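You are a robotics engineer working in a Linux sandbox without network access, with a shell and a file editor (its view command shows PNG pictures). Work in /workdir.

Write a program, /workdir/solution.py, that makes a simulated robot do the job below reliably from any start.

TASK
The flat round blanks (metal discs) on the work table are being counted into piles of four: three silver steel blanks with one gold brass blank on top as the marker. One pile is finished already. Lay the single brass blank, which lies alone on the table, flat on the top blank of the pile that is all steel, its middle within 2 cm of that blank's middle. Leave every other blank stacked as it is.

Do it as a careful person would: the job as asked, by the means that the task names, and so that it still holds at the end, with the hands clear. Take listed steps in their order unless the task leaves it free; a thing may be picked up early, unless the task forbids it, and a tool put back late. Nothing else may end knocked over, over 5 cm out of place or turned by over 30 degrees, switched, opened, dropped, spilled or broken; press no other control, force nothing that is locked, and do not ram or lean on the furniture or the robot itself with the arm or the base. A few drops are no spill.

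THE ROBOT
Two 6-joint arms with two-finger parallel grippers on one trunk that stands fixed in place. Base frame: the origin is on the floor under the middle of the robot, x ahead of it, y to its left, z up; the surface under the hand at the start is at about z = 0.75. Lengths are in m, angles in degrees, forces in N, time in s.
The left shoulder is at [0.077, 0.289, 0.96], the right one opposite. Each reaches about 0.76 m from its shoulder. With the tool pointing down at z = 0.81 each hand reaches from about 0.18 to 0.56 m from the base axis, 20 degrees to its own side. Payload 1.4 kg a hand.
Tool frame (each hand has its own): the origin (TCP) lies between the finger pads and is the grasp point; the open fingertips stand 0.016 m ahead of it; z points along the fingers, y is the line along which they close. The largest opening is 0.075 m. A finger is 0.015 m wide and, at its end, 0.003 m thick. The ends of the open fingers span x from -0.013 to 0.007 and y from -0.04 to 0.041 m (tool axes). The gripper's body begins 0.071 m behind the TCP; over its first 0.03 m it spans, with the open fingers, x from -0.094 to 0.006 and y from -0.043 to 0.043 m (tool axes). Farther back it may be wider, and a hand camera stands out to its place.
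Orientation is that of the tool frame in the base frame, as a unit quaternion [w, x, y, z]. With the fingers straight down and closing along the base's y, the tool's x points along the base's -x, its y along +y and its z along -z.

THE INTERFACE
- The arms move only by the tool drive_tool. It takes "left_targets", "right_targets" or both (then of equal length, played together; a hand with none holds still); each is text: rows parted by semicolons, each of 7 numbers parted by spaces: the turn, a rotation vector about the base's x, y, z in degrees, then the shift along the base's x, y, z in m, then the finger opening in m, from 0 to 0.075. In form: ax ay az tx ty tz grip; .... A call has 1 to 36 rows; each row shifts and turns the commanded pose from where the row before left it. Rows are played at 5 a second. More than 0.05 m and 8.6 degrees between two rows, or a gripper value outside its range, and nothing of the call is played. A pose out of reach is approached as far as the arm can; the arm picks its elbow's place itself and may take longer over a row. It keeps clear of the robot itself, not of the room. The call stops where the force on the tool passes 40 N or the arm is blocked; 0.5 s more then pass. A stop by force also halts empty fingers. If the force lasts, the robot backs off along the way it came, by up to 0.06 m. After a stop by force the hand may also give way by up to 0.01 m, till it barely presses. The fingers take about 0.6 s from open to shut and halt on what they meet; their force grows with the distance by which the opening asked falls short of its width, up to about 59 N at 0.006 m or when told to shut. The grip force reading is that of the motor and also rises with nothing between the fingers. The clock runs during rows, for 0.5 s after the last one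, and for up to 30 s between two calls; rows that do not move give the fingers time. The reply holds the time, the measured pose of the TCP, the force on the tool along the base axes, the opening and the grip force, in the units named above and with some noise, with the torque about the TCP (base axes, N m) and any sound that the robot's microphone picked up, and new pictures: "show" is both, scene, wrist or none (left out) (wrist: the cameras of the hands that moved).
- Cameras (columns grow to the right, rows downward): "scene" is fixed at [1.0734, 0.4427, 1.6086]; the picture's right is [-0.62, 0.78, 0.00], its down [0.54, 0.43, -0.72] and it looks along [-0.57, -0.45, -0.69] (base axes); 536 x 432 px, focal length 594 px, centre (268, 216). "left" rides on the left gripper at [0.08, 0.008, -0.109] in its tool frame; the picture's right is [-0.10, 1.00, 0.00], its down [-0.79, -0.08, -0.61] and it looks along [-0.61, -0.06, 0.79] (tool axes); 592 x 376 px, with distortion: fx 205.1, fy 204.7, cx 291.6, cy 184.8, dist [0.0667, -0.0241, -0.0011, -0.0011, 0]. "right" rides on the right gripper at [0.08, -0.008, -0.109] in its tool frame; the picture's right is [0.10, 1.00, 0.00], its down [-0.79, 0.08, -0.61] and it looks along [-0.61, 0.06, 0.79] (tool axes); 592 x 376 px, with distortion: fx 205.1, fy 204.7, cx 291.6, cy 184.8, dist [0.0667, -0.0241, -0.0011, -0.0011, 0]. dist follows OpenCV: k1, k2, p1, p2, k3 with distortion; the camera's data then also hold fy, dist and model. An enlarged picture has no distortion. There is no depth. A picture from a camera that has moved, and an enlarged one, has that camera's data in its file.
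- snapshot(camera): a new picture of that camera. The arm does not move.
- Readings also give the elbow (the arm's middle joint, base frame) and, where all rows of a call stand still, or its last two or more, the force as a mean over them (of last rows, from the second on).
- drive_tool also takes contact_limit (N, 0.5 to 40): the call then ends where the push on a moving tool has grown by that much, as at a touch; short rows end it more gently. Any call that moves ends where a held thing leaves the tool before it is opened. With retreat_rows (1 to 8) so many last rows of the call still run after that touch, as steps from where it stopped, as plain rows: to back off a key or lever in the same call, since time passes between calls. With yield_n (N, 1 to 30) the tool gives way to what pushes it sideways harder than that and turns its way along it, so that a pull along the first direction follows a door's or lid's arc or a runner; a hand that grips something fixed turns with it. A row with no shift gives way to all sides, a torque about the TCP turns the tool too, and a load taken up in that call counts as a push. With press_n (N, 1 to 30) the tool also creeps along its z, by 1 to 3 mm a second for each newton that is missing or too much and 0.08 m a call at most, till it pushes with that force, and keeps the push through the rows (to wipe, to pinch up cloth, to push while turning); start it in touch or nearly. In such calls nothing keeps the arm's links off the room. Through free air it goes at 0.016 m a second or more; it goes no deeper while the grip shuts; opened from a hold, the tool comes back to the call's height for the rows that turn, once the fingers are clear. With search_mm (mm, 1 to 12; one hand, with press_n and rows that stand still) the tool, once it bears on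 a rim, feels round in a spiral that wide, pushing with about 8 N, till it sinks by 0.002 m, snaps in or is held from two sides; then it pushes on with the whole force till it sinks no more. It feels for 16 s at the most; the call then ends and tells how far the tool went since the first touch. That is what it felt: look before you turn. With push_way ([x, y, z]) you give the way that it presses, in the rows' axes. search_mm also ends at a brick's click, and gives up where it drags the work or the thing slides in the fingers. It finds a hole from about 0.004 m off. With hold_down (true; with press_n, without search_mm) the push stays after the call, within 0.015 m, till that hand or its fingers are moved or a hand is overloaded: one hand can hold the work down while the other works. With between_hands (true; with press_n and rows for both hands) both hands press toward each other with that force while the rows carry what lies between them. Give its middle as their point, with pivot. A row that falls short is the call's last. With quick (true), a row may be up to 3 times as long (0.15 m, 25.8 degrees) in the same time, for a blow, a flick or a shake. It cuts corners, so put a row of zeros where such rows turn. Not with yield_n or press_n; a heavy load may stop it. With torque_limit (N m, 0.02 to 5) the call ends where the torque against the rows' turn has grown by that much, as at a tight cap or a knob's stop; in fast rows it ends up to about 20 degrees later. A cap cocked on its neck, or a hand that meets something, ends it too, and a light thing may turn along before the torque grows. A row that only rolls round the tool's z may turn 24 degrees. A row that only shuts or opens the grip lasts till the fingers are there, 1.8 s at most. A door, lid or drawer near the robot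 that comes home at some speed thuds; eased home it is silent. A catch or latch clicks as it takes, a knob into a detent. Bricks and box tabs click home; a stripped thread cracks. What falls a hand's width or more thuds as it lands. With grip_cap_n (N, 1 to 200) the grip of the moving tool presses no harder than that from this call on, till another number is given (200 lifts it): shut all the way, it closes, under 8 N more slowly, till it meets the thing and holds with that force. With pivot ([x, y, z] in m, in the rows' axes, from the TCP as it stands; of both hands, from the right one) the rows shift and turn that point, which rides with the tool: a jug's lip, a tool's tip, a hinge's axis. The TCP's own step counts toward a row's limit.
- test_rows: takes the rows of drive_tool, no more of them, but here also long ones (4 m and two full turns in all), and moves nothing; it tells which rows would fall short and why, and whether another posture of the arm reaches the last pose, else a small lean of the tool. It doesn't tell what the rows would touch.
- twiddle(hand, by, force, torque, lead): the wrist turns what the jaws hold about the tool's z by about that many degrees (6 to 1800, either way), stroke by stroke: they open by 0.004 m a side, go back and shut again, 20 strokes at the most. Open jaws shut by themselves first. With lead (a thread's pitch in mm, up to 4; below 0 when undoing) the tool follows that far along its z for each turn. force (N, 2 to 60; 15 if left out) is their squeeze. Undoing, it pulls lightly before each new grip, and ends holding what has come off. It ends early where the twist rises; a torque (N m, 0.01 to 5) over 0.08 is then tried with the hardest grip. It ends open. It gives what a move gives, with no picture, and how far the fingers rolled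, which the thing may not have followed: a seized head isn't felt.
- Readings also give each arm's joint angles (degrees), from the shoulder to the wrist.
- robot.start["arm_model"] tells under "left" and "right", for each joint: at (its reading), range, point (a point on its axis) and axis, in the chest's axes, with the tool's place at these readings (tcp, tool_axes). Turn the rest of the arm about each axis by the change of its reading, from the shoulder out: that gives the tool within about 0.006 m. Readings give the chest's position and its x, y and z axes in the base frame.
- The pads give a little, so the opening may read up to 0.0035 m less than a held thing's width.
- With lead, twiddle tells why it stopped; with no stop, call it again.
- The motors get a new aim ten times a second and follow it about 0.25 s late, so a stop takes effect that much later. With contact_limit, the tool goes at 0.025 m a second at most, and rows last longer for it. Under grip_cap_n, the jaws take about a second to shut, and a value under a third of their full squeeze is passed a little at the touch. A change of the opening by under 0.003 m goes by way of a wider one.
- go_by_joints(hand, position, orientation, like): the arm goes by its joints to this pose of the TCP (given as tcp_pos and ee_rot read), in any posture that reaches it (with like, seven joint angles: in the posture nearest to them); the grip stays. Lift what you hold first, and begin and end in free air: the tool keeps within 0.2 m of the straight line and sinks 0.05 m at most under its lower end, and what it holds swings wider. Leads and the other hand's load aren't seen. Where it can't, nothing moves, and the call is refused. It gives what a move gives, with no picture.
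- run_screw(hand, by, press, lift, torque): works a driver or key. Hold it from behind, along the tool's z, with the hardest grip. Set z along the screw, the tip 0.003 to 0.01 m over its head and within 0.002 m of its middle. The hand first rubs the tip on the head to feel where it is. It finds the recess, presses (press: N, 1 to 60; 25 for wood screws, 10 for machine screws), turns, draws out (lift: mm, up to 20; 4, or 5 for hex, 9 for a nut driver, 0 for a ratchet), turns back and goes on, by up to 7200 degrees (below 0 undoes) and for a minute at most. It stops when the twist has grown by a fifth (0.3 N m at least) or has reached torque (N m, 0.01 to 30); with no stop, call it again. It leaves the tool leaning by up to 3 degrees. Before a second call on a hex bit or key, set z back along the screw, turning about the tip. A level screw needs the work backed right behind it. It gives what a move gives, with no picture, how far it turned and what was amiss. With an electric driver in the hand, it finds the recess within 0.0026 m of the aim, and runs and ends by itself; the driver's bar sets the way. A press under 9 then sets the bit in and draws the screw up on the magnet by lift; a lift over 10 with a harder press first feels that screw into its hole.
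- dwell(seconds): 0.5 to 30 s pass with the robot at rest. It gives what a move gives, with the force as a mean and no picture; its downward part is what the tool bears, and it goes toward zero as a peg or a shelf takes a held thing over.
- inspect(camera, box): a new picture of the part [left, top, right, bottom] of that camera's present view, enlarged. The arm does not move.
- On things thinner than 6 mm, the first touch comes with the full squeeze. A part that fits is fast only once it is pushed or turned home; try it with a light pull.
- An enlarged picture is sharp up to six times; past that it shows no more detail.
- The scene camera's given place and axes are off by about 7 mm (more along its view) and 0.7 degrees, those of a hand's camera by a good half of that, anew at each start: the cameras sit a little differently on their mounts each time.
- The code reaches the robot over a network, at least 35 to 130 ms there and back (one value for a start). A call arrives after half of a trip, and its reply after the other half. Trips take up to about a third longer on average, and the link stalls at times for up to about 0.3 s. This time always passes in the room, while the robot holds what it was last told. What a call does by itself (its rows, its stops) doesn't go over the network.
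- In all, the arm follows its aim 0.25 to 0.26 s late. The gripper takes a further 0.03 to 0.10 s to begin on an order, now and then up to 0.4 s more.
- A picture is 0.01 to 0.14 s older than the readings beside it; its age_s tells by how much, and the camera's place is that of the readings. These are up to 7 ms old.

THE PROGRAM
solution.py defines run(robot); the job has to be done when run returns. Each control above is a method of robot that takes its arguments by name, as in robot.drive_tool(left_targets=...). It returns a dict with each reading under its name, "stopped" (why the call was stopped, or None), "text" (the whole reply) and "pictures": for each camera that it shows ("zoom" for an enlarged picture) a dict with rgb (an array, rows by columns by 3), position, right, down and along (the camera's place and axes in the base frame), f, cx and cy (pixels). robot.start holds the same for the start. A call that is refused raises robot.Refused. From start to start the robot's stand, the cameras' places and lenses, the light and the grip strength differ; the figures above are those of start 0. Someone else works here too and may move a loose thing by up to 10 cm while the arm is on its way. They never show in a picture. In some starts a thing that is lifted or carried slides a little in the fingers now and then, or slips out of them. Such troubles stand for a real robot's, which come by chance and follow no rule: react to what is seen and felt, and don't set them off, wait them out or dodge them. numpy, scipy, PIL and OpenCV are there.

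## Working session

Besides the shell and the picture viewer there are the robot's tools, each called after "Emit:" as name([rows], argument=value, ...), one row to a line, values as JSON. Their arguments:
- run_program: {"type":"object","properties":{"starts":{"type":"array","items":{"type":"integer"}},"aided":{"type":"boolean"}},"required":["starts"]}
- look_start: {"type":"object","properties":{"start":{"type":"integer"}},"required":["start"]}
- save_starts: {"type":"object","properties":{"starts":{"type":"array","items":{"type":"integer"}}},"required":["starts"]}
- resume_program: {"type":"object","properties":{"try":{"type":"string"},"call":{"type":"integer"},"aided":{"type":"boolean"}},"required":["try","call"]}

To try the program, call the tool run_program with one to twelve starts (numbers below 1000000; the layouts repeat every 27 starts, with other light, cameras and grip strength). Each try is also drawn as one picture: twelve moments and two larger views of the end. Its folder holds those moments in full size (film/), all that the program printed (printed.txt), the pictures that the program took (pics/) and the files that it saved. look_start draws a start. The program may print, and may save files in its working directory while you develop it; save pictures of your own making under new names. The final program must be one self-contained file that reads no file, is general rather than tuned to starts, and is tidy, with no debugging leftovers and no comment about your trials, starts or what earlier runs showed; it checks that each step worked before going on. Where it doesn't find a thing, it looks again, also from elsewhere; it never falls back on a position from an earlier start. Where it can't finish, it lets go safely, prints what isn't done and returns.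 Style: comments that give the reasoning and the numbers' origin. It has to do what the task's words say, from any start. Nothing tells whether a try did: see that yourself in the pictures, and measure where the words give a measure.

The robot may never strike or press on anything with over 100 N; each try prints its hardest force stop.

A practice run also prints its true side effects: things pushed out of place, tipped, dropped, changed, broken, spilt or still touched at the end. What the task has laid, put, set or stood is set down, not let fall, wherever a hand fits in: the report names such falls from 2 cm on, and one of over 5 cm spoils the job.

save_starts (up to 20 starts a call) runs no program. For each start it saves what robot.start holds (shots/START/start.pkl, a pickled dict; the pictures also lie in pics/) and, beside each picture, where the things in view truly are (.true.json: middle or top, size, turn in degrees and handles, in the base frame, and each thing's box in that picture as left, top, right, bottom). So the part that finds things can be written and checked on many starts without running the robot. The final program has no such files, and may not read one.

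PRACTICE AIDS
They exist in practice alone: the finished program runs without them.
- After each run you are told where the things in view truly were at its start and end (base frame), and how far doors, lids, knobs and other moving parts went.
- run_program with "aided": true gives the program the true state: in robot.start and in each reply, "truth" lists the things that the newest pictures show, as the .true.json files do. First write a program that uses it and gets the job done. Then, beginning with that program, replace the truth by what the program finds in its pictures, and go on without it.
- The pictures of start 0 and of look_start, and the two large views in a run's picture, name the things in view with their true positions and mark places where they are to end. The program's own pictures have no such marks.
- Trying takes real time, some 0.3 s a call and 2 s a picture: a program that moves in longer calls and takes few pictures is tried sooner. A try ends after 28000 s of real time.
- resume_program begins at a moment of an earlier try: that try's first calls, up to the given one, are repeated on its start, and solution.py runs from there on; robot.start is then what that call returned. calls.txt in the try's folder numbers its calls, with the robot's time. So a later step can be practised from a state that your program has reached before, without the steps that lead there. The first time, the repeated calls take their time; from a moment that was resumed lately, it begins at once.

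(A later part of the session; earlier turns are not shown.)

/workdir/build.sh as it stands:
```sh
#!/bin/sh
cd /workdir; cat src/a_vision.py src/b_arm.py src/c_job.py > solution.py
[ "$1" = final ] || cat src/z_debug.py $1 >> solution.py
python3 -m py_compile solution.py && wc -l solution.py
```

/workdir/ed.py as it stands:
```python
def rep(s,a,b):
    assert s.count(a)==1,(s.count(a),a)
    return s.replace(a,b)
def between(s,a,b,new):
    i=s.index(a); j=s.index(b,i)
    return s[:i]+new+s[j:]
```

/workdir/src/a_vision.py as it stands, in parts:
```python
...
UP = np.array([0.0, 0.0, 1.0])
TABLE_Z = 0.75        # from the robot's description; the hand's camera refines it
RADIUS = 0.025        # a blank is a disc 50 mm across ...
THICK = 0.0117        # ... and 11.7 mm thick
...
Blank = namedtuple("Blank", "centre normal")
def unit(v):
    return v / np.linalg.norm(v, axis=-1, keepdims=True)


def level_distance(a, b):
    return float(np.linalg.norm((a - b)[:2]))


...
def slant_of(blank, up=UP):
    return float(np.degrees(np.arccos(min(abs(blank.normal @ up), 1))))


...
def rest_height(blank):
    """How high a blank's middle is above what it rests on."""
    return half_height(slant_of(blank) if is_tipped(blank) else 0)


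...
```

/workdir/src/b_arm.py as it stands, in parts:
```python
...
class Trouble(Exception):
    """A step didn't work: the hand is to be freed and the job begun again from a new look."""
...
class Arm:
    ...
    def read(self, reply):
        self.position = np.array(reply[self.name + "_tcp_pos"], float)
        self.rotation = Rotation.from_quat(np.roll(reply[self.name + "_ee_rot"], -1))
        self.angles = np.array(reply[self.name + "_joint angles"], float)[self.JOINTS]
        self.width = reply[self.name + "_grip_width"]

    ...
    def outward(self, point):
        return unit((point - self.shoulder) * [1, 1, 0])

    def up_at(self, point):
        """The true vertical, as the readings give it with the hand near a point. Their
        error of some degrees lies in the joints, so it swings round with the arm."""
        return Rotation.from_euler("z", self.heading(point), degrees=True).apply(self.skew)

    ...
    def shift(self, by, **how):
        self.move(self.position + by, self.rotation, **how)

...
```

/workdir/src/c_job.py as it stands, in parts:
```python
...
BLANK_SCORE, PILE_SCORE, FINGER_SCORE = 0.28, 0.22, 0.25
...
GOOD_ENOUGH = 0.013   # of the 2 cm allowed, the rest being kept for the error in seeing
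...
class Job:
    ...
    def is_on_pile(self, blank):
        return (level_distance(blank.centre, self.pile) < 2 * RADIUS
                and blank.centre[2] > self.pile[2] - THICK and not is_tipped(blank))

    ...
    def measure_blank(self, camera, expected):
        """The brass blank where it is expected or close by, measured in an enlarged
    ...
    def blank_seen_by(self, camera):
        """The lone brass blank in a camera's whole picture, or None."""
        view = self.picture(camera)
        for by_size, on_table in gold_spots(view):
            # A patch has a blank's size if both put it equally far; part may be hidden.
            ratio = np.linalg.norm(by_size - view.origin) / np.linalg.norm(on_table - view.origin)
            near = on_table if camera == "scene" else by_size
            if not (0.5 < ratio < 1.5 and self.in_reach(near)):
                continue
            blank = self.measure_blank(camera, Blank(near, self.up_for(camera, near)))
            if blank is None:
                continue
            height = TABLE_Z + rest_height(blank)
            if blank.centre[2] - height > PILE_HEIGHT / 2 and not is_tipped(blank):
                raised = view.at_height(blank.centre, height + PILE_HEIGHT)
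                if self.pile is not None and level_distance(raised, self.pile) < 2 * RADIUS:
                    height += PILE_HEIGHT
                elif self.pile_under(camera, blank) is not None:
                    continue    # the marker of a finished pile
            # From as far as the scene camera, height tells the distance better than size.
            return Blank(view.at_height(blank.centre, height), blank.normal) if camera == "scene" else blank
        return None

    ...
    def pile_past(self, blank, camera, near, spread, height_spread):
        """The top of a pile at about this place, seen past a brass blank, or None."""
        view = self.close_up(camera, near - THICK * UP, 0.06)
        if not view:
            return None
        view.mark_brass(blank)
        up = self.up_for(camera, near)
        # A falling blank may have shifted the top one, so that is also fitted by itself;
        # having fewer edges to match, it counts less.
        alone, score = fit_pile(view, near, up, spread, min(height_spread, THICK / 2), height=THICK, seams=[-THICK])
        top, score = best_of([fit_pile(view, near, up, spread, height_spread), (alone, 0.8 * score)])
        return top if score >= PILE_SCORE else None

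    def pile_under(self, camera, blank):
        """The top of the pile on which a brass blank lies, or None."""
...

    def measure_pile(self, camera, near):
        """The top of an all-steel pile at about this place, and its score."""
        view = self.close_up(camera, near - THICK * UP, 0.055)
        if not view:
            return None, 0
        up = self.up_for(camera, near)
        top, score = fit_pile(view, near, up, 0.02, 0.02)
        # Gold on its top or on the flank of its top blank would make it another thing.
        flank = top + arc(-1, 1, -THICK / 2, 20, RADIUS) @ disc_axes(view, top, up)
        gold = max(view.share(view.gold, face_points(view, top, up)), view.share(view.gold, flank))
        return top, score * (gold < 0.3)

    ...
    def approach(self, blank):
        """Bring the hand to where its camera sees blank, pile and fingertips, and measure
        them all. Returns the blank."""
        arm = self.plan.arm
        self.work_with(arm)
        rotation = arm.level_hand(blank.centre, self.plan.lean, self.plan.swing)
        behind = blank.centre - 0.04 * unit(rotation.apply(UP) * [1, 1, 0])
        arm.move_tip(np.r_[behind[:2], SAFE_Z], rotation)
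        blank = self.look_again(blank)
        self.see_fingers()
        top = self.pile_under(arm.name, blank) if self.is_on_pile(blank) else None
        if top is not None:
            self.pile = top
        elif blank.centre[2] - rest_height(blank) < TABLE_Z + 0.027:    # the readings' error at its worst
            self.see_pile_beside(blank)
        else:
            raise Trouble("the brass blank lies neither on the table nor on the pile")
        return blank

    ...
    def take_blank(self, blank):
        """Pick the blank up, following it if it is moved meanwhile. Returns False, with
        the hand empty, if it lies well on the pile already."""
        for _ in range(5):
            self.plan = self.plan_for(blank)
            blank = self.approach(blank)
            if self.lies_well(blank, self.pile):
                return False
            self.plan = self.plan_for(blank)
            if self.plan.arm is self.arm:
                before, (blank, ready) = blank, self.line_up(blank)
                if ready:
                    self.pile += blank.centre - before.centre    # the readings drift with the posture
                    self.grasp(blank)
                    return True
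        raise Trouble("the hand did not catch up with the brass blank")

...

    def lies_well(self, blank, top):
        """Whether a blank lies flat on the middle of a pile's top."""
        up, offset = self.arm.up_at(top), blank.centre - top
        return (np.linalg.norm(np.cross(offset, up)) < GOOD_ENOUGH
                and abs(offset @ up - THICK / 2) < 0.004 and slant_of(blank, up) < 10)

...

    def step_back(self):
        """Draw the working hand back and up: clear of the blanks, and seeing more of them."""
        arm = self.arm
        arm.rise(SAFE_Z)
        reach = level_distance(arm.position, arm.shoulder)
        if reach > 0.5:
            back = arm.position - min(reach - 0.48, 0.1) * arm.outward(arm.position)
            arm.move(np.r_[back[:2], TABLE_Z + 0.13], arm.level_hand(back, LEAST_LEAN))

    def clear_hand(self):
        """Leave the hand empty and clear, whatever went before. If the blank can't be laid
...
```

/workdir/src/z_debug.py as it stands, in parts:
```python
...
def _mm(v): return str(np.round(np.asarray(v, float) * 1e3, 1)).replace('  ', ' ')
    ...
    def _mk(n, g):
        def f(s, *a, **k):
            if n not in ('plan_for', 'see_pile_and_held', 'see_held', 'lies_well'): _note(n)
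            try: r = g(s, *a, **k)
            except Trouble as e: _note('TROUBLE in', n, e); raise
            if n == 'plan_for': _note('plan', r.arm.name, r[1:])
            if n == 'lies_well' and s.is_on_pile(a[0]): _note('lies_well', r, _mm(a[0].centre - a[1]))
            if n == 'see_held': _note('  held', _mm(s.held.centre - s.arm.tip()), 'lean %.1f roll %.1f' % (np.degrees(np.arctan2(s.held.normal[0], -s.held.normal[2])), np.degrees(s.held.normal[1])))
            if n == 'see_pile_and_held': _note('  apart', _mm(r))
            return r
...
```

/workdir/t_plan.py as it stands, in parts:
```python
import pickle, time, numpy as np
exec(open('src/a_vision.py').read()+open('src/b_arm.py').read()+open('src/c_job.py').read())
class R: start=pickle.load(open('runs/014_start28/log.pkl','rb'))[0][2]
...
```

```bash
cd /workdir && awk '/TESTPUSH/{f=1} f' runs/018_start31/notes.txt | cut -c1-150 | sed 's/ bias.*//' | awk '{k=$1" "$2; if(k!=p|| $2!="fit_blank") print; p=k}' | head -330
```

```text
TESTPUSH
clear_hand
  move l t 85.8 by [-78.8 61.6 -7. ] err [-1.5 -0.7 -4. ] 0.6deg elbow 80.9 w 0.075
find_blank
   #39 fit_blank [516.5 -22.7 761.8] n [-1.8  2.4] s 0.51 true [516. -21. 756.]
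plan left (36, 0, True)
approach
  move l t 91.5 by [ 18.6 18.9 -27.5] err [0.6 0.1 1.7] 0.4deg elbow 92.2 w 0.075
   #41 fit_blank [516.7 -21.8 760.3] n [-1.7  2.7] s 0.51 true [516. -21. 756.]
   #42 fit_pile [653.4 84.7 792.6] s 0.50
   #42 fit_pile [653.5 84.8 792.7] s 0.54
plan left (36, 0, True)
line_up
  move l t 97.8 by [ 32. -22.3 -1.7] err [ 0.1 -0.8 0.3] 0.1deg elbow 78.3 w 0.075
  move l t 100.4 by [ -0.5  1.3 -58. ] err [-0.7 1.3 -0.6] 0.2deg elbow 83.4 w 0.075
   #45 fit_blank [513.3 -20.9 760.1] n [-1.3  0.2] s 0.49 true [516. -21. 756.]
  move l t 104.5 by [ -2.1 -1.4 -18.3] err [-1.4 -0. -0.4] 0.4deg elbow 83.8 w 0.075
   #47 fit_blank [511.2 -23.4 760.1] n [-1.5  0.5] s 0.51 true [516. -21. 756.]
grasp
STOP stopped in row 6 (left hand): the held thing left the tool; the commanded pose is now the measured one
  move l t 111.0 by [-0.6 0.2 22. ] err [ 4.4 -4.2 7.2] 1.0deg elbow 81.9 w 0.0
TROUBLE in grasp the left arm was stopped: stopped in row 6 (left hand): the held thing left the tool; the commanded pose is now the measured one
clear_hand
  move l t 115.1 by [ 0.  0. 47.8] err [ 0.8 0.5 -1.5] 0.5deg elbow 79.2 w 0.0748
  move l t 117.2 by [-65.6 46.6 33. ] err [-0.1 -1.3 0. ] 0.4deg elbow 92.1 w 0.0748
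find_blank
   #54 fit_blank [516.9 -21.5 761.2] n [-1.1  2.8] s 0.53 true [516. -20. 756.]
plan left (36, 0, True)
approach
  move l t 122.3 by [ 32.3 -19.4 -31.5] err [ 1.4 0.8 -0.1] 0.4deg elbow 91.8 w 0.0748
   #56 fit_blank [516.4 -20.5 759.6] n [-1.3  2.2] s 0.49 true [516. -20. 756.]
   #57 fit_pile [649.3 84.6 793.4] s 0.54
   #57 fit_pile [651.1 84.7 792.7] s 0.53
plan left (36, 0, True)
line_up
  move l t 128.3 by [ 30.8 -22.6  0.1] err [-0.6 -0.1 0.8] 0.4deg elbow 78.0 w 0.0748
  move l t 130.9 by [ 0.3  0.5 -58.8] err [-0.8 0.3 -0.3] 0.1deg elbow 83.0 w 0.0748
   #60 fit_blank [513.3 -20. 759.8] n [-2.1  1.3] s 0.50 true [516. -20. 756.]
  move l t 135.2 by [ -1.4 -0.6 -18.7] err [ 0.3 -0.4 1.3] 0.5deg elbow 84.8 w 0.0748
   #62 fit_blank [511.6 -22.3 759.8] n [-1.8 -0.3] s 0.50 true [516. -20. 756.]
grasp
  move l t 140.9 by [-0.7 -0.1 22. ] err [-0.3 -0.5 -0.2] 0.2deg elbow 84.5 w 0.0484
   #65 fit_blank [512.8 -20.3 781.9] n [-1.6  0.3] s 0.51 true [517. -18. 776.]
  held [-2.9 0.1 -4.3] lean -37.3 roll -0.4
bring_near_pile
  move l t 144.8 by [58.1 44.9 -0.2] err [0.4 1.6 1.9] 0.3deg elbow 75.1 w 0.0479
   #67 fit_blank [571.2 26.5 778.8] n [-2.3  1.4] s 0.50 true [574. 26. 774.]
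  held [ 0.4 0.2 -0.6] lean -36.7 roll 0.8
   #68 fit_pile [648.7 85.7 791.7] s 0.59
   #68 fit_pile [650.  85.3 791.4] s 0.58
  apart 98.6
carry
  move l t 148.9 by [ 0.  0. 25.5] err [ 0.  0.4 -2.5] 0.2deg elbow 73.5 w 0.0479
STOP stopped in row 9 (left hand): the held thing left the tool; the commanded pose is now the measured one
  move l t 151.3 by [78.7 58.3 2.5] err [-18.6 -22.7 10.8] 3.6deg elbow 54.9 w 0.0
TROUBLE in carry the left arm was stopped: stopped in row 9 (left hand): the held thing left the tool; the commanded pose is now the measured one
clear_hand
  move l t 154.6 by [ 0.  0. 17.4] err [-1.  0.1 2. ] 0.2deg elbow 52.5 w 0.0745
  move l t 157.4 by [-92.2 38.6 29.5] err [-3.4 -1. -0.8] 0.5deg elbow 79.7 w 0.0745
find_blank
   #75 fit_blank [634.6 66.2 766.6] n [-31.1   4. ] s 0.40 true [622. 74. 773.]
plan left (46, 30, False)
approach
  move l t 164.3 by [ 58. -39.2 -31. ] err [ 2. -2.3 2.5] 0.7deg elbow 74.2 w 0.0745
   #77 fit_blank [616.6 69.3 778. ] n [-38.6 -15. ] s 0.57 true [622. 74. 773.]
   #78 fit_pile [650.  83.9 790.7] s 0.25
   #78 fit_pile [655.4 85. 789.2] s 0.17
plan left (46, 45, False)
line_up
  move l t 170.9 by [20. 10. -2.5] err [ 0.2 1. -0.6] 0.2deg elbow 54.1 w 0.0745
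  move l t 172.5 by [ -1.2 -0.9 -23.2] err [-2.1 0.1 -1.2] 0.5deg elbow 57.1 w 0.0745
   #81 fit_blank [615.5 68.2 777.2] n [-44.1 -11.1] s 0.64 true [622. 74. 773.]
  move l t 176.8 by [ 2.2 -1.4 -38.6] err [ 0. -1.5 -0.2] 0.2deg elbow 58.5 w 0.0745
   #83 fit_blank [614.1 67.1 778.3] n [-40.8 -13.4] s 0.53 true [622. 74. 773.]
grasp
  move l t 182.8 by [-15.7 -5.1 22. ] err [-1.3 -1.3 -2.5] 0.2deg elbow 63.1 w 0.0487
   #86 fit_blank [598.6 60.8 797.6] n [-39.7 -21.4] s 0.50 true [605. 67. 791.]
  held [-7.  0.3 -7.3] lean 3.8 roll -5.0
clear_hand
carry
  move l t 189.1 by [ 32.9 -114.5  0. ] err [3. 2.6 2.5] 0.6deg elbow 38.2 w 0.0487
set_down
  move l t 191.7 by [ -2.7 -2.7 -19.2] err [-1.5 -1.2 2.8] 0.4deg elbow 37.5 w 0.0487
  move l t 193.1 by [ 0. 0. -3.] err [ 1.7 -1.7 -1. ] 0.8deg elbow 37.3 w 0.0487
  move l t 194.6 by [ 0. 0. -3.] err [ 1.3 -1.1 3.1] 0.4deg elbow 37.5 w 0.0487
  move l t 199.1 by [-3.4 2.1 61.6] err [ 0.2 -0.8 -5.2] 0.3deg elbow 36.0 w 0.0748
  move l t 200.3 by [0. 0. 5.2] err [ 0.1 0.1 -1.1] 0.1deg elbow 35.6 w 0.0748
  move l t 202.8 by [-84.6 53.2 33. ] err [-2.8 1.3 -2.2] 1.0deg elbow 53.3 w 0.0748
find_blank
   #96 fit_blank [641.8 -60. 763.1] n [-2.1  1.8] s 0.51 true [642. -57. 756.]
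plan right (39, 0, False)
approach
  move l t 213.4 by [-271.4 303.3 122.2] err [0.9 0.2 3.5] 0.9deg elbow 103.4 w 0.0748
  move r t 218.9 by [ 333.3 220.9 -160.8] err [-2.2 4.1 -5.1] 0.8deg elbow 59.8 w 0.075
   #99 fit_blank [639. -57.3 754.8] n [ 1.5 -1. ] s 0.62 true [642. -57. 756.]
   #100 fit_pile [641.1 80.5 789.3] s 0.49
   #100 fit_pile [637.6 79.9 776.9] s 0.43
plan right (37, 0, False)
line_up
  move r t 229.6 by [35.9 15.2 5.2] err [-1.3 0.2 -1.6] 0.4deg elbow 19.6 w 0.075
  move r t 232.2 by [ 2.  -0.3 -61.6] err [-2.5 -0.8 -6.4] 1.1deg elbow 34.1 w 0.075
   #103 fit_blank [644.7 -60.9 755.8] n [ 1.5 -1.3] s 0.57 true [642. -57. 756.]
  move r t 235.9 by [ 8. -2.8 7.4] err [ 3.1 -2.6 1. ] 0.2deg elbow 33.9 w 0.075
   #105 fit_blank [644.4 -63.3 757.3] n [ 1.4 -1.2] s 0.59 true [642. -57. 756.]
  move r t 239.7 by [-4. -0.2 0.7] err [1.7 0.6 1.2] 0.3deg elbow 38.2 w 0.075
   #107 fit_blank [642.9 -61.4 757. ] n [ 1.5 -1. ] s 0.58 true [642. -57. 756.]
  move r t 243.6 by [ -3.5  1.9 -20.5] err [2. 2. 6.6] 1.1deg elbow 42.6 w 0.075
   #109 fit_blank [643.8 -60.7 755.2] n [ 1.3 -1. ] s 0.60 true [642. -57. 756.]
  move r t 247.1 by [-1.3 -1.4 -8.3] err [1.2 0.7 6.1] 0.7deg elbow 41.8 w 0.075
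   #111 fit_blank [644.2 -61.2 755.9] n [ 2.5 -0.7] s 0.62 true [642. -57. 756.]
  move r t 250.8 by [-0.8 -1.2 -5.3] err [2.9 0.8 6.2] 0.9deg elbow 39.4 w 0.075
   #113 fit_blank [644.8 -62.1 755.7] n [ 1.2 -0.9] s 0.59 true [642. -57. 756.]
  move r t 254.1 by [-2. -1.6 -6.6] err [1.5 0.4 2.4] 0.8deg elbow 40.9 w 0.075
   #115 fit_blank [645.1 -63.2 755.6] n [ 2.5 -0.7] s 0.60 true [642. -57. 756.]
grasp
  move r t 259.7 by [ 1. -0.3 22. ] err [0.5 1. 0.1] 0.4deg elbow 38.7 w 0.0482
   #118 fit_blank [646.1 -61. 778.2] n [ 2.5 -1.4] s 0.60 true [642. -55. 776.]
  held [-0.3 0.6 -3.3] lean -38.6 roll -0.3
clear_hand
carry
  move r t 262.9 by [-14.6 -4.3  0. ] err [-1.1 0.7 0.3] 0.2deg elbow 52.0 w 0.0482
set_down
  move r t 265.2 by [ 0.9 -0.7 -21. ] err [-3.1 -0.1 0. ] 0.5deg elbow 53.7 w 0.0482
  move r t 266.6 by [ 0. 0. -3.] err [-0.4 -0.2 1.4] 0.2deg elbow 53.9 w 0.0482
  move r t 268.1 by [ 0. 0. -3.] err [ 0.1 -0.1 2.9] 0.0deg elbow 53.9 w 0.0482
  move r t 272.6 by [ 0.  0. 80.1] err [3.3 0.4 1.9] 0.7deg elbow 45.9 w 0.075
  move r t 275.6 by [-92.6 -37.7 36.4] err [-0.1 -1.5 0.4] 0.4deg elbow 74.6 w 0.075
find_blank
   #127 fit_blank [619.1 -59.7 754.9] n [ 2.2 -1.4] s 0.65 true [626. -61. 756.]
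plan left (43, 0, True)
approach
  move r t 282.2 by [-267.4 -192.5 119.6] err [-1.1 0.2 0.7] 0.4deg elbow 104.0 w 0.075
  move l t 288.3 by [ 312.1 -338.1 -155.2] err [ 0.9 -2.7 -1.1] 0.5deg elbow 60.8 w 0.0748
   #130 fit_blank [623.6 -64. 761.5] n [-2.3  1.6] s 0.50 true [626. -61. 756.]
   #131 fit_pile [654.4 85.9 790.8] s 0.48
   #131 fit_pile [653.7 85.8 791.1] s 0.29
plan left (44, 0, True)
line_up
  move l t 295.2 by [ 37.2 -22.7  1.1] err [ 0.6 1.8 -1.2] 0.1deg elbow 28.5 w 0.0748
  move l t 297.8 by [ -1.1 -1.6 -55.4] err [-0.6 -1.1 0.1] 0.1deg elbow 37.0 w 0.0748
   #134 fit_blank [621.6 -63.2 761.3] n [-2.2 -0.1] s 0.48 true [626. -61. 756.]
  move l t 301.5 by [ -0.8  1.6 -18.9] err [-0.7 0.2 -0.7] 0.1deg elbow 39.5 w 0.0748
   #136 fit_blank [623.2 -65. 760.3] n [-2.4  0.5] s 0.48 true [626. -61. 756.]
grasp
STOP stopped in row 6 (left hand): the held thing left the tool; the commanded pose is now the measured one
  move l t 307.9 by [-0.9 0.2 22. ] err [ 4.3 -1.9 9.8] 1.4deg elbow 39.1 w 0.0
TROUBLE in grasp the left arm was stopped: stopped in row 6 (left hand): the held thing left the tool; the commanded pose is now the measured one
clear_hand
  move l t 311.9 by [-3.4 2.2 41.6] err [ 2.6 2.3 -2.4] 0.5deg elbow 37.4 w 0.0745
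  move l t 314.4 by [-84.2 53.9 34.2] err [-0.3 1.4 -0.9] 0.7deg elbow 56.7 w 0.0745
find_blank
   #143 fit_blank [625.3 -59.7 763.9] n [-2.5  0.9] s 0.48 true [625. -60. 756.]
plan left (44, 0, True)
approach
  move l t 319.5 by [ 50. -32.9 -30.8] err [ 0.5 -1.6 1.4] 0.7deg elbow 61.1 w 0.0745
   #145 fit_blank [623.8 -63.2 760.9] n [-2.5  1.4] s 0.48 true [625. -60. 756.]
   #146 fit_pile [653.9 86.1 791.4] s 0.48
   #146 fit_pile [654.5 86.3 791. ] s 0.29
plan left (44, 0, True)
line_up
  move l t 326.5 by [ 32. -22.7 -1.4] err [1.3 0.1 2.8] 0.4deg elbow 29.9 w 0.0745
  move l t 329.1 by [ -1.9  0.1 -59.9] err [-1.6 -1.3 0.5] 0.2deg elbow 40.3 w 0.0745
   #149 fit_blank [621.1 -63.3 761.1] n [-1.7  0.4] s 0.47 true [625. -60. 756.]
  move l t 332.8 by [ -0.2  1. -19. ] err [ 0.4 -0.5 1.6] 0.3deg elbow 39.4 w 0.0745
   #151 fit_blank [621.5 -63. 760.9] n [-1.9  0.3] s 0.51 true [625. -60. 756.]
grasp
  move l t 338.0 by [-0.7 0.1 22. ] err [ 0.3 0.1 -2.8] 0.3deg elbow 36.6 w 0.0482
   #154 fit_blank [622.4 -63.4 780.3] n [-1.6  0.1] s 0.53 true [625. -61. 773.]
  held [-1.7 0.2 -2.4] lean -44.7 roll -0.2
bring_near_pile
  move l t 341.4 by [10.4 56.2 2.6] err [-0.3 1.6 -3.5] 0.6deg elbow 53.4 w 0.0482
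   #156 fit_blank [633.  -5.7 779.4] n [-1.9 -0.1] s 0.55 true [634. -6. 773.]
  held [-2.2 0.1 -2. ] lean -44.4 roll -0.2
   #157 fit_pile [654.7 89.7 791.4] s 0.45
   #157 fit_pile [646.1 85.4 793. ] s 0.39
  apart 92.2
carry
  move l t 345.4 by [ 0.  0. 26.4] err [1.1 1. 1.9] 0.2deg elbow 51.5 w 0.0482
STOP stopped in row 8 (left hand): the held thing left the tool; the commanded pose is now the measured one
  move l t 347.7 by [11.5 89.9 -1.9] err [ 3.7 -18.  14.5] 2.6deg elbow 65.6 w 0.0
TROUBLE in carry the left arm was stopped: stopped in row 8 (left hand): the held thing left the tool; the commanded pose is now the measured one
clear_hand
  move l t 351.1 by [ 0.  0. 11.6] err [ 0.4 -0.7 -1.7] 0.2deg elbow 64.2 w 0.0748
  move l t 353.8 by [-92.9 37.  33.6] err [-3.1 -1.3 -1.3] 0.6deg elbow 73.7 w 0.0748
find_blank
   #164 fit_blank [633.7  7.4 762.7] n [-2.3  0.1] s 0.50 true [637.  8. 756.]
plan left (41, 25, True)
approach
  move l t 359.6 by [ 39.6 -93.1 -30.3] err [-0.7 -0.  2.7] 0.7deg elbow 58.7 w 0.0748
   #166 fit_blank [631.6  3.7 761.5] n [-2.2 -0.1] s 0.49 true [637.  8. 756.]
   #167 fit_pile [652.1 84.6 791. ] s 0.49
   #167 fit_pile [623.8 71.6 783.3] s 0.23
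plan left (38, 10, True)
line_up
  move l t 367.0 by [39.4 -5.3 -2.6] err [2.8 0.6 2.2] 0.6deg elbow 20.5 w 0.0748
  move l t 369.6 by [ -3.3 -0.5 -58.9] err [-2.1 -0.5 -8.1] 0.7deg elbow 36.4 w 0.0748
   #170 fit_blank [632.3  5. 760.7] n [-2.2  0.9] s 0.46 true [637.  8. 756.]
  move l t 373.1 by [ 3.3  1.8 -11.1] err [0.5 1.6 0.6] 0.4deg elbow 38.7 w 0.0748
   #172 fit_blank [634.4  6.5 760.2] n [-2.8  1.1] s 0.50 true [637.  8. 756.]
grasp
  move l t 378.6 by [-1.1 0.4 22. ] err [0.8 1.6 4.2] 0.4deg elbow 38.7 w 0.0487
   #175 fit_blank [632.5  8.3 786.4] n [-2.4 -0. ] s 0.50 true [636.  9. 780.]
  held [-3. -0.1 -2.8] lean -38.0 roll -1.0
carry
  move l t 381.2 by [ 0.  0. 15.9] err [-0.2 0.3 1. ] 0.1deg elbow 36.9 w 0.0487
  move l t 383.7 by [22.9 78.7 -1. ] err [-0.3 -0.2 -2.6] 0.5deg elbow 48.2 w 0.0487
   #178 fit_blank [655.  87.3 799.9] n [-2.4 -0.7] s 0.46 true [657. 87. 794.]
  held [-3.2 0. -3. ] lean -38.2 roll -1.0
   #179 fit_pile [654.7 90.1 792. ] s 0.27
   #179 fit_pile [646.3 87.1 781.4] s 0.20
TROUBLE in see_pile_and_held the pile is not seen where it was
clear_hand
carry
  move l t 389.4 by [ -20.4 -137.2  0. ] err [ 1.5 -3.2 7.8] 1.0deg elbow 37.2 w 0.0487
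set_down
  move l t 392.7 by [ -1.1  3. -43.3] err [ 5.6 -1.1 7.5] 1.5deg elbow 34.7 w 0.0487
  move l t 394.2 by [ 0. 0. -3.] err [-2.2 1. -4.7] 0.8deg elbow 34.4 w 0.0487
  move l t 395.6 by [ 0. 0. -3.] err [ 1.7 -0.2 2.6] 0.5deg elbow 34.6 w 0.0487
  move l t 400.3 by [-6.8 4.2 71.6] err [ 0.7 0.4 -2.1] 0.0deg elbow 36.0 w 0.0745
  move l t 403.0 by [-85.5 51.9 33.9] err [-0.9 0.2 0.3] 0.3deg elbow 57.9 w 0.0745
find_blank
   #188 fit_blank [644.4 -51.8 763.1] n [-2.   1.8] s 0.51 true [644. -51. 756.]
find_pile
   #190 fit_pile [653.1 84.4 779. ] s 0.32
   #191 fit_pile [ 664.2 -706.4 792.3] s 0.31
   #192 fit_pile [ 457.4 -263.3 799.1] s 0.18
   #193 fit_pile [ 464.6 -252.1 800.6] s 0.19
   #194 fit_pile [651.7 84.4 780.4] s 0.38
plan right (38, 0, False)
approach
  move l t 419.4 by [-275.6 295.1 119.7] err [-2.5 -1.1 -0.1] 0.8deg elbow 104.8 w 0.0745
  move r t 424.9 by [ 336.4 228.2 -159. ] err [4. 3.6 1.4] 0.5deg elbow 57.4 w 0.075
   #197 fit_blank [641.3 -52. 754.6] n [ 1.2 -0.5] s 0.62 true [644. -51. 756.]
   #198 fit_pile [647.4 86.7 785.6] s 0.56
   #198 fit_pile [638.1 79.3 776.9] s 0.42
plan left (46, 0, True)
plan left (46, 0, True)
approach
  move r t 433.9 by [-339.3 -232.  156.9] err [-3.1 1.8 -3.5] 0.5deg elbow 105.1 w 0.075
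  move l t 440.0 by [ 336.3 -329.4 -151.8] err [ 1.4 -0.9 -1.3] 0.2deg elbow 61.0 w 0.0745
   #201 fit_blank [641.5 -53.7 761.2] n [-2.2  1.6] s 0.50 true [644. -51. 756.]
   #202 fit_pile [653.7 86.2 790.5] s 0.45
   #202 fit_pile [654.2 86.3 790.3] s 0.31
plan left (46, 0, True)
line_up
  move l t 446.8 by [ 33.2 -21.1  1.3] err [ 1.3 -1.1 0.5] 0.3deg elbow 25.7 w 0.0745
  move l t 449.5 by [ -1.9  1.4 -57.3] err [ 1.8 -0.6 4.5] 0.7deg elbow 37.0 w 0.0745
   #205 fit_blank [640.5 -52.4 760.9] n [-2.3 -0.3] s 0.47 true [644. -51. 756.]
  move l t 452.9 by [-2.8 1.4 -4.7] err [-0.  0.6 -1.9] 0.3deg elbow 36.8 w 0.0745
   #207 fit_blank [640.1 -53.5 761.4] n [-1.8  0.6] s 0.50 true [644. -51. 756.]
  move l t 456.7 by [ 0.5 -1.9 -16.3] err [ 4.1 -1.6 6.1] 1.0deg elbow 33.8 w 0.0745
   #209 fit_blank [639.8 -54.2 761. ] n [-1.8  0.4] s 0.50 true [644. -51. 756.]
  move l t 459.9 by [-4.5 1. -6.4] err [ 0.8 -0.8 0.1] 0.3deg elbow 34.1 w 0.0745
   #211 fit_blank [640. -54.5 761.2] n [-2.   0.6] s 0.51 true [644. -51. 756.]
grasp
  move l t 465.3 by [-0.8 0.2 22. ] err [-2.  1.1 -7.2] 1.2deg elbow 32.8 w 0.0487
   #214 fit_blank [637.5 -53.1 775.7] n [-1.3  0.2] s 0.47 true [640. -49. 768.]
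  held [-3.6 -0.1 -3.4] lean -45.7 roll 0.1
bring_near_pile
STOP stopped in row 9 (left hand): the held thing left the tool; the commanded pose is now the measured one
  move l t 469.4 by [ 4. 43.3 7.3] err [13.7 -6.7 26.3] 4.7deg elbow 50.2 w 0.0
TROUBLE in bring_near_pile the left arm was stopped: stopped in row 9 (left hand): the held thing left the tool; the commanded pose is now the measure
clear_hand
  move l t 472.9 by [ 0. 0. 27.] err [2.5 0.3 6.1] 0.9deg elbow 48.3 w 0.075
  move l t 476.0 by [-88.4 46.8 26. ] err [ 1.5 -0.  3. ] 0.8deg elbow 53.7 w 0.075
find_blank
   #220 fit_blank [642.8 -21.5 762.6] n [-2.3  1.2] s 0.52 true [643. -22. 756.]
plan left (43, 0, True)
approach
  move l t 481.6 by [ 37.1 -33.6 -34.7] err [-2.7 1.9 -1.6] 0.4deg elbow 62.2 w 0.075
   #222 fit_blank [640.6 -24.4 760.6] n [-2.   1.6] s 0.48 true [643. -22. 756.]
   #223 fit_pile [654.2 86.5 790.5] s 0.35
   #223 fit_pile [646.2 82.6 780.4] s 0.28
plan left (43, 0, True)
line_up
  move l t 488.6 by [ 35.8 -23.7  1.6] err [ 0.5 -0.9 3.2] 0.4deg elbow 29.0 w 0.075
  move l t 491.2 by [ -1.  1.1 -60.6] err [-2.4 0.9 -1.5] 0.2deg elbow 41.1 w 0.075
   #226 fit_blank [639.1 -24.1 760.7] n [-2.5 -0.3] s 0.48 true [643. -22. 756.]
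  move l t 495.0 by [ 1.6 -1.1 -17.1] err [ 3.1 -0.2 2.9] 0.5deg elbow 38.6 w 0.075
   #228 fit_blank [638.5 -24.6 760.7] n [-1.8  0.1] s 0.51 true [643. -22. 756.]
  move l t 498.1 by [-3.9 -0.2 -2.8] err [2. 0.1 1. ] 0.3deg elbow 38.8 w 0.075
   #230 fit_blank [639.4 -25.5 761.4] n [-2.5  0.2] s 0.51 true [643. -22. 756.]
grasp
  move l t 503.5 by [-1.  0.1 22. ] err [-0.1 0.3 -4.3] 0.5deg elbow 36.7 w 0.0487
   #233 fit_blank [636. -22. 779.1] n [-1.2 -0.7] s 0.52 true [639. -19. 772.]
  held [-2.2 0.3 -4. ] lean -43.1 roll 0.1
bring_near_pile
  move l t 506.4 by [ 1. 13.6 4.2] err [ 0.7 2.5 -2.3] 0.1deg elbow 46.9 w 0.0487
   #235 fit_blank [637.7 -6.1 781.5] n [-2.1 -0.1] s 0.55 true [639. -6. 775.]
  held [-2.4 0.2 -4.5] lean -43.3 roll -0.1
   #236 fit_pile [654.6 89.3 791.2] s 0.38
   #236 fit_pile [646.7 85.3 792.8] s 0.37
  apart 91.9
carry
  move l t 510.4 by [ 0.  0. 24.1] err [0.3 0.1 0.1] 0.3deg elbow 44.4 w 0.0487
  move l t 513.0 by [ 8.3 91.1 -0.1] err [-0.4 1.4 0.1] 0.3deg elbow 64.8 w 0.0487
   #239 fit_blank [645.  86.9 805.9] n [-1.8 -0.2] s 0.48 true [648. 86. 800.]
  held [-1.9 0.1 -5.3] lean -43.8 roll 0.3
   #240 fit_pile [655.  89.9 791.5] s 0.30
   #240 fit_pile [647.2 86.2 792. ] s 0.22
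  apart 9.9
  move l t 516.8 by [ 9.5 3.1 -1.6] err [ 1.1 -1.2 6.2] 0.5deg elbow 61.4 w 0.0487
   #242 fit_blank [656.3 88.5 810.5] n [-2.7  0.1] s 0.51 true [659. 88. 806.]
  held [-2.3 0.2 -4.8] lean -43.8 roll 0.1
   #243 fit_pile [655.4 89.7 789.5] s 0.35
   #243 fit_pile [647.2 86.5 790.3] s 0.20
  apart 2.1
set_down
  move l t 520.8 by [ -1.1  1.2 -13.1] err [-0.1 0.6 -0.5] 0.2deg elbow 62.6 w 0.0487
  move l t 522.2 by [ 0. 0. -3.] err [-0.6 0.3 0.9] 0.4deg elbow 62.4 w 0.0487
  move l t 523.6 by [ 0. 0. -3.] err [0.2 0.2 2.8] 0.0deg elbow 62.4 w 0.0487
  move l t 528.2 by [ 0.  0. 41.5] err [ 0.3 1.3 -1.9] 0.5deg elbow 58.7 w 0.0748
check_pile
  move l t 530.4 by [-33.  11.7  0. ] err [ 0.5 -0.4 -0.3] 0.2deg elbow 75.9 w 0.0748
   #250 fit_blank [657.  90.3 795.3] n [-1.9 -0.6] s 0.55 true [658. 90. 791.]
   #251 fit_pile [655.7 89.9 787.6] s 0.14
   #251 fit_pile [634.8 91.7 789.3] s 0.21
TROUBLE in check_pile the brass blank is not seen lying flat on the pile's middle
clear_hand
  move l t 535.3 by [-94.3 33.3 33.9] err [-1.5 0.1 -0.1] 0.4deg elbow 88.0 w 0.0748
find_blank
   #254 fit_blank [656.9 89.6 797.5] n [-1.5 -0.8] s 0.60 true [658. 90. 791.]
plan left (37, 0, True)
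approach
  move l t 547.0 by [ 92.2 -33.4 -31.4] err [ 2.3 -1.1 4.4] 0.9deg elbow 64.8 w 0.0748
   #256 fit_blank [655.3 88.8 795. ] n [-1.5 -0.1] s 0.57 true [658. 90. 791.]
   #257 fit_pile [625.3 93. 787.7] s 0.22
   #257 fit_pile [636.7 87.1 787.4] s 0.19
TROUBLE in approach the brass blank lies neither on the table nor on the pile
clear_hand
```

View /workdir/runs/018_start31/film.png

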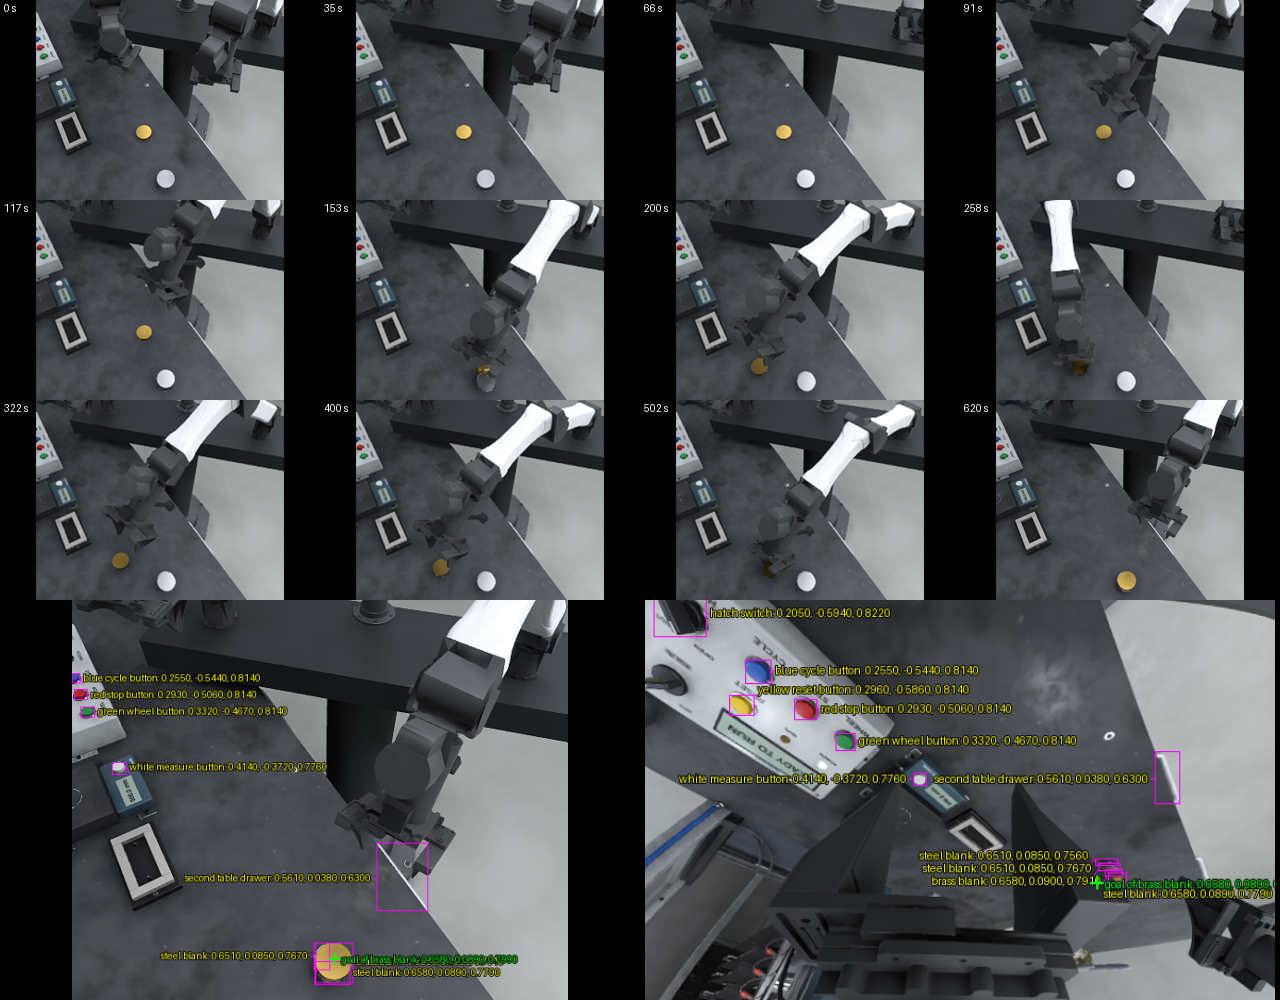

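```bash
cd /workdir && awk '/TESTPUSH/{exit} 1' runs/018_start31/notes.txt | cut -c1-130 | sed 's/ bias.*//' ; echo; awk '/TESTPUSH/{exit} 1' runs/018_start30/notes.txt | cut -c1-130 | sed 's/ bias.*//'
```

```text
find_blank
   #2 fit_blank [571.4 -83.8 687. ] n [-12.   11.1] s 0.19 true [516. -21. 756.]
   #2 fit_blank [578.5 -90.3 679. ] n [-9.8 13.9] s 0.21 true [516. -21. 756.]
   #2 fit_blank [553.5 -71. 702.1] n [44.3 33.6] s 0.42 true [516. -21. 756.]
   #2 fit_blank [ 625.3 -133.4 623.9] n [44.3 33.6] s 0.43 true [516. -21. 756.]
   #2 fit_blank [ 625.3 -133.4 623.9] n [44.2 33.7] s 0.43 true [516. -21. 756.]
find_pile
   #5 fit_pile [317.8 103.6 775.3] s 0.19
   #6 fit_pile [672. 333.3 771.5] s 0.13
   #7 fit_pile [581. 275.1 765.9] s 0.12
   #8 fit_pile [602.7 274.2 815.1] s 0.13
   #9 fit_pile [461.1 247.4 808.4] s 0.13
   #11 fit_pile [558.2  8.9 806.9] s 0.14
   #12 fit_pile [576.4 21.3 747.4] s 0.15
   #13 fit_pile [672.1 534.8 803.7] s 0.20
   #14 fit_pile [685.1 527.6 801.5] s 0.20
   #15 fit_pile [749.8 495. 790.2] s 0.22
  move r t 34.6 by [-100.2 -168.9  81.9] err [-2.2 -1.5 0.2] 0.3deg elbow 104.3 w 0.075
  move l t 37.5 by [72.9 10.2 11. ] err [-0.4 1.1 -0.5] 0.3deg elbow 99.5 w 0.075
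   #19 fit_pile [650.  84.9 793.4] s 0.61
   #20 fit_pile [ 441.6 -228.7 810.6] s 0.16
   #21 fit_pile [ 439.1 -262.1 777.2] s 0.15
   #22 fit_pile [610.8 99.8 799.7] s 0.21
   #23 fit_pile [ 444.4 -282.4 787. ] s 0.16
plan right (46, 20, False)
approach
  move l t 48.9 by [-165.5 135.7  70.5] err [-2. -0.2 1.6] 0.4deg elbow 103.8 w 0.075
  move r t 55.0 by [ 320.  140.4 -152.3] err [ 0.4 2.9 -3.7] 0.4deg elbow 90.3 w 0.075
   #27 fit_blank [502.7 -45. 768.7] n [4.4 0.6] s 0.42 true [516. -21. 756.]
   #27 fit_blank [502.8 -44.7 768.5] n [4.2 0.7] s 0.42 true [516. -21. 756.]
   #28 fit_fingers [-4.3 1.2 -5.7] s 0.74
   #29 fit_pile [634.9 86.3 787.2] s 0.54
   #29 fit_pile [636.1 87.7 786.8] s 0.50
plan left (34, 0, True)
plan left (34, 0, True)
approach
  move r t 66.0 by [-318.2 -141.8 155.8] err [-0.6 -0.3 2.5] 0.7deg elbow 103.6 w 0.075
  move l t 71.2 by [ 200.8 -318. -152.6] err [-0.2 -1. -3.6] 0.2deg elbow 86.4 w 0.075
   #32 fit_blank [513.4 -24.1 760.9] n [-1.9  1.3] s 0.51 true [516. -21. 756.]
   #32 fit_blank [513.2 -24. 761.1] n [-1.5  1.5] s 0.51 true [516. -21. 756.]
   #33 fit_fingers [ 3.1 0.7 -2.7] s 0.46
   #34 fit_pile [651.7 80.3 792.2] s 0.52
   #34 fit_pile [649.9 80.6 792.9] s 0.54
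plan left (36, 0, True)
  move l t 77.9 by [ 0. 0. 30.] err [ 0.7 -0.6 -0.2] 0.1deg elbow 82.6 w 0.075

find_blank
   #2 fit_blank [ 661.1 -131.1 580.4] n [-21.9  -0.4] s 0.34 true [516. -92. 756.]
   #2 fit_blank [544.9 -85.6 707.6] n [-3.2  1.3] s 0.32 true [516. -92. 756.]
   #2 fit_blank [ 696.2 -147.4 546. ] n [-38.9  10.6] s 0.44 true [516. -92. 756.]
   #2 fit_blank [ 786.9 -181.5 445.6] n [-37.2  13.2] s 0.51 true [516. -92. 756.]
   #2 fit_blank [ 704.6 -149.1 535.3] n [-36.5  11.7] s 0.45 true [516. -92. 756.]
find_pile
   #5 fit_pile [744.3 329.3 780.8] s 0.14
   #6 fit_pile [715.6 314.9 797.4] s 0.18
   #7 fit_pile [542.5 215.5 793.4] s 0.14
   #8 fit_pile [ 537. -427.6 763.6] s 0.14
   #9 fit_pile [778.5 346.2 761.4] s 0.16
   #11 fit_pile [722. 377.4 793.4] s 0.18
   #12 fit_pile [459.8 21.7 798.8] s 0.19
   #13 fit_pile [684. 331.9 811.2] s 0.16
   #14 fit_pile [ 594. -263.  759.8] s 0.20
   #15 fit_pile [507.8 -71.7 824.1] s 0.18
  move r t 31.1 by [ -77.4 -112.7  81.7] err [-1.1 -1.  1.8] 0.5deg elbow 103.8 w 0.0749
  move l t 35.1 by [174.6 85.8 -84.1] err [-1.6 0.4 -1.8] 0.6deg elbow 99.3 w 0.0749
   #19 fit_pile [738.7 498. 797. ] s 0.22
   #20 fit_pile [ 468. -332.5 805.4] s 0.22
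   #21 fit_pile [694.8 470.6 814.9] s 0.22
   #22 fit_pile [ 464.8 -370.6 793.5] s 0.21
   #23 fit_pile [ 465.8 -374.  792.2] s 0.20
  move l t 45.9 by [ -91.5 -146.4  1.8] err [-0.2 -0.5 -1.7] 0.6deg elbow 99.4 w 0.0749
   #27 fit_pile [ 202.8 -970.8 795.4] s 0.23
   #28 fit_pile [ 199.9 -901.7 808.8] s 0.26
   #29 fit_pile [ 201. -883.7 812.1] s 0.27
   #30 fit_pile [615.3 36.3 768.7] s 0.40
   #31 fit_pile [ 382.4 -332.8 808.1] s 0.21
TROUBLE in plan_for neither hand can get at the brass blank
clear_hand
find_blank
   #33 fit_blank [506.8 -81. 742.3] n [3.8 3.7] s 0.62 true [516. -92. 756.]
   #33 fit_blank [506.9 -81.1 742.1] n [4.  3.7] s 0.62 true [516. -92. 756.]
plan left (34, 0, True)
approach
  move l t 58.4 by [131.4 -69.8 -79.3] err [ 1.5 -0.6 2.6] 0.4deg elbow 76.2 w 0.0749
   #35 fit_blank [510.8 -83.6 750.3] n [3.3 3.1] s 0.62 true [516. -92. 756.]
   #35 fit_blank [510.7 -83.4 750.6] n [3.3 3.1] s 0.62 true [516. -92. 756.]
   #36 fit_fingers [-0.3 -0.1 -5.2] s 0.40
   #37 fit_pile [643.4 28.4 769.5] s 0.50
   #37 fit_pile [645.5 27.8 768.4] s 0.50
plan left (42, 0, True)
  move l t 64.3 by [ 0. 0. 30.] err [0.7 1.7 1.1] 0.2deg elbow 72.8 w 0.0749
```

```bash
cd /workdir && python3 - <<'E'
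from ed import *
s=open('src/c_job.py').read()
s=rep(s,'''            if blank is None:
                continue
            height = TABLE_Z + rest_height(blank)
''','''            # Half hidden, a blank fits as a small far one: lower than a hand's camera errs.
            if blank is None or (camera != "scene" and blank.centre[2] < TABLE_Z - 0.04):
                continue
            height = TABLE_Z + rest_height(blank)
''')
s=rep(s,'''                elif self.pile_under(camera, blank) is not None:
                    continue    # the marker of a finished pile
''','''                elif self.pile_past(blank, camera, blank.centre - THICK / 2 * UP, RADIUS, 0.0025) is not None:
                    continue    # the marker of a finished pile
''')
s=between(s,'''        return top if score >= PILE_SCORE else None

    def pile_under''','''    def measure_pile(''','''        # A match right where it is expected is seldom chance, so it needs less.
        return top if score >= PILE_SCORE * (0.7 if level_distance(top, near) < 0.006 else 1) else None

    def see_pile_under(self, blank):
        """Measure the pile anew under a blank that lies on it. If the blank hides too much
        of it, the last measure stands: the readings drift by a few mm at most."""
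        self.pile[2] = blank.centre[2] - THICK / 2
        top = self.pile_past(blank, self.arm.name, self.pile, 0.012, 0.0025)
        if top is not None:
            self.pile = top

''')
s=rep(s,'''        top = self.pile_under(arm.name, blank) if self.is_on_pile(blank) else None
        if top is not None:
            self.pile = top
        elif blank''','''        if self.is_on_pile(blank):
            self.see_pile_under(blank)
        elif blank''')
s=rep(s,"if self.lies_well(blank, self.pile):","if self.lies_well(blank):")
s=between(s,'''    def lies_well(self''','''    def step_back''','''    def lies_well(self, blank):
        """Whether a blank lies flat on the middle of the pile's top."""
        up, offset = self.arm.up_at(self.pile), blank.centre - self.pile
        return (np.linalg.norm(np.cross(offset, up)) < GOOD_ENOUGH
                and abs(offset @ up - THICK / 2) < 0.004 and slant_of(blank, up) < 10)

    def check_pile(self):
        """Draw the hand back and see that the blank lies well on the pile."""
        arm = self.arm
        arm.shift(-0.035 * arm.outward(self.pile), pace=0.01)
        blank = self.measure_blank(arm.name, Blank(self.pile + THICK / 2 * UP, arm.up_at(self.pile)))
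        if not (blank and self.is_on_pile(blank)):
            raise Trouble("the brass blank is not seen lying on the pile")
        self.see_pile_under(blank)
        if not self.lies_well(blank):
            raise Trouble("the brass blank does not lie flat on the pile's middle")

''')
open('src/c_job.py','w').write(s)
s=open('src/z_debug.py').read()
s=rep(s,"_mm(a[0].centre - a[1])","_mm(a[0].centre - s.pile)")
open('src/z_debug.py','w').write(s)
E
grep -n "pile_under\|lies_well" src/*.py | cut -c1-140; grep -n "def is_on_pile" -A4 src/c_job.py
```

```text
src/c_job.py:155:    def see_pile_under(self, blank):
src/c_job.py:270:            self.see_pile_under(blank)
src/c_job.py:346:            if self.lies_well(blank):
src/c_job.py:475:    def lies_well(self, blank):
src/c_job.py:488:        self.see_pile_under(blank)
src/c_job.py:489:        if not self.lies_well(blank):
src/z_debug.py:35:for _n in 'plan_for approach line_up grasp bring_near_pile carry set_down check_pile clear_hand find_blank find_pile see_p
src/z_debug.py:38:            if n not in ('plan_for', 'see_pile_and_held', 'see_held', 'lies_well'): _note(n)
src/z_debug.py:42:            if n == 'lies_well' and s.is_on_pile(a[0]): _note('lies_well', r, _mm(a[0].centre - s.pile))
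75:    def is_on_pile(self, blank):
76-        return (level_distance(blank.centre, self.pile) < 2 * RADIUS
77-                and blank.centre[2] > self.pile[2] - THICK and not is_tipped(blank))
78-
79-    def viewpoints(self):
```

```bash
cd /workdir && python3 - <<'E'
from ed import *
s=open('src/c_job.py').read()
s=between(s,'''        up, offset = self.arm.up_at(self.pile), blank.centre - self.pile''','''    def check_pile''','''        up = self.arm.up_at(self.pile)
        return (self.is_on_pile(blank) and slant_of(blank, up) < 10
                and np.linalg.norm(np.cross(blank.centre - self.pile, up)) < GOOD_ENOUGH)

''')
open('src/c_job.py','w').write(s)
E
cat h_resume.py; sed -n 246,256p runs/018_start31/calls.txt
cat > h_r2.py <<'E'

# Practice only: begin at the check, with the pile as it was measured before.
_init = Job.__init__
def _init2(s, robot):
    _init(s, robot)
    s.pile = np.array([0.6554, 0.0897, 0.7895]); s.arm = s.arms['left']; s.first_seen = np.array([0.516, -0.021, 0.756])
    s.arm.skew = unit(np.array([-0.035, 0.01, 1]))
    try: s.check_pile(); print('check ok')
    except Trouble as e: print('check', e)
    s.clear_hand()
Job.__init__ = _init2
E
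./build.sh h_r2.py
```

```text
_old = _pk.load(open('/workdir/runs/010_start9/log.pkl', 'rb'))
_CALL = 90
_init = Job.__init__
def _init2(s, robot):
    _init(s, robot)
    for n, a in s.arms.items():
        for m, k, r in _old[1:_CALL + 1]:
            if m != 'drive_tool': continue
            a.read(r)
            if n + '_targets' in k:
                for row in k[n + '_targets'].split(';'):
                    v = np.array(row.split(), float)
                    a.aim = a.aim[0] + v[3:6], Rotation.from_rotvec(v[:3], degrees=True) * a.aim[1]
                if r['stopped']: a.aim = a.position, a.rotation
    s.arm = s.arms['left']; s.pile = np.array([.6503, .0172, .7738]); s.first_seen = np.array([.516, -.092, .756])
    s.arm.learn_up(Blank(np.array([.574, -.033, .747]), unit(np.array([.056, .003, 1]))))
Job.__init__ = _init2
def run(robot):
    r = _Robot(robot); r.start = _old[0][2]
    try: _run(r)
    finally:
        open('notes.txt', 'w').write('\n'.join(_notes) + '\n'); _pk.dump(_log, open('log.pkl', 'wb'))
246 523.6 s drive_tool
247 526.1 s drive_tool
248 528.2 s drive_tool
249 530.4 s drive_tool
250 530.5 s inspect
251 532.5 s inspect
252 535.3 s drive_tool
253 535.4 s snapshot
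254 535.6 s inspect
255 547.0 s drive_tool
256 547.2 s inspect
1216 solution.py
```

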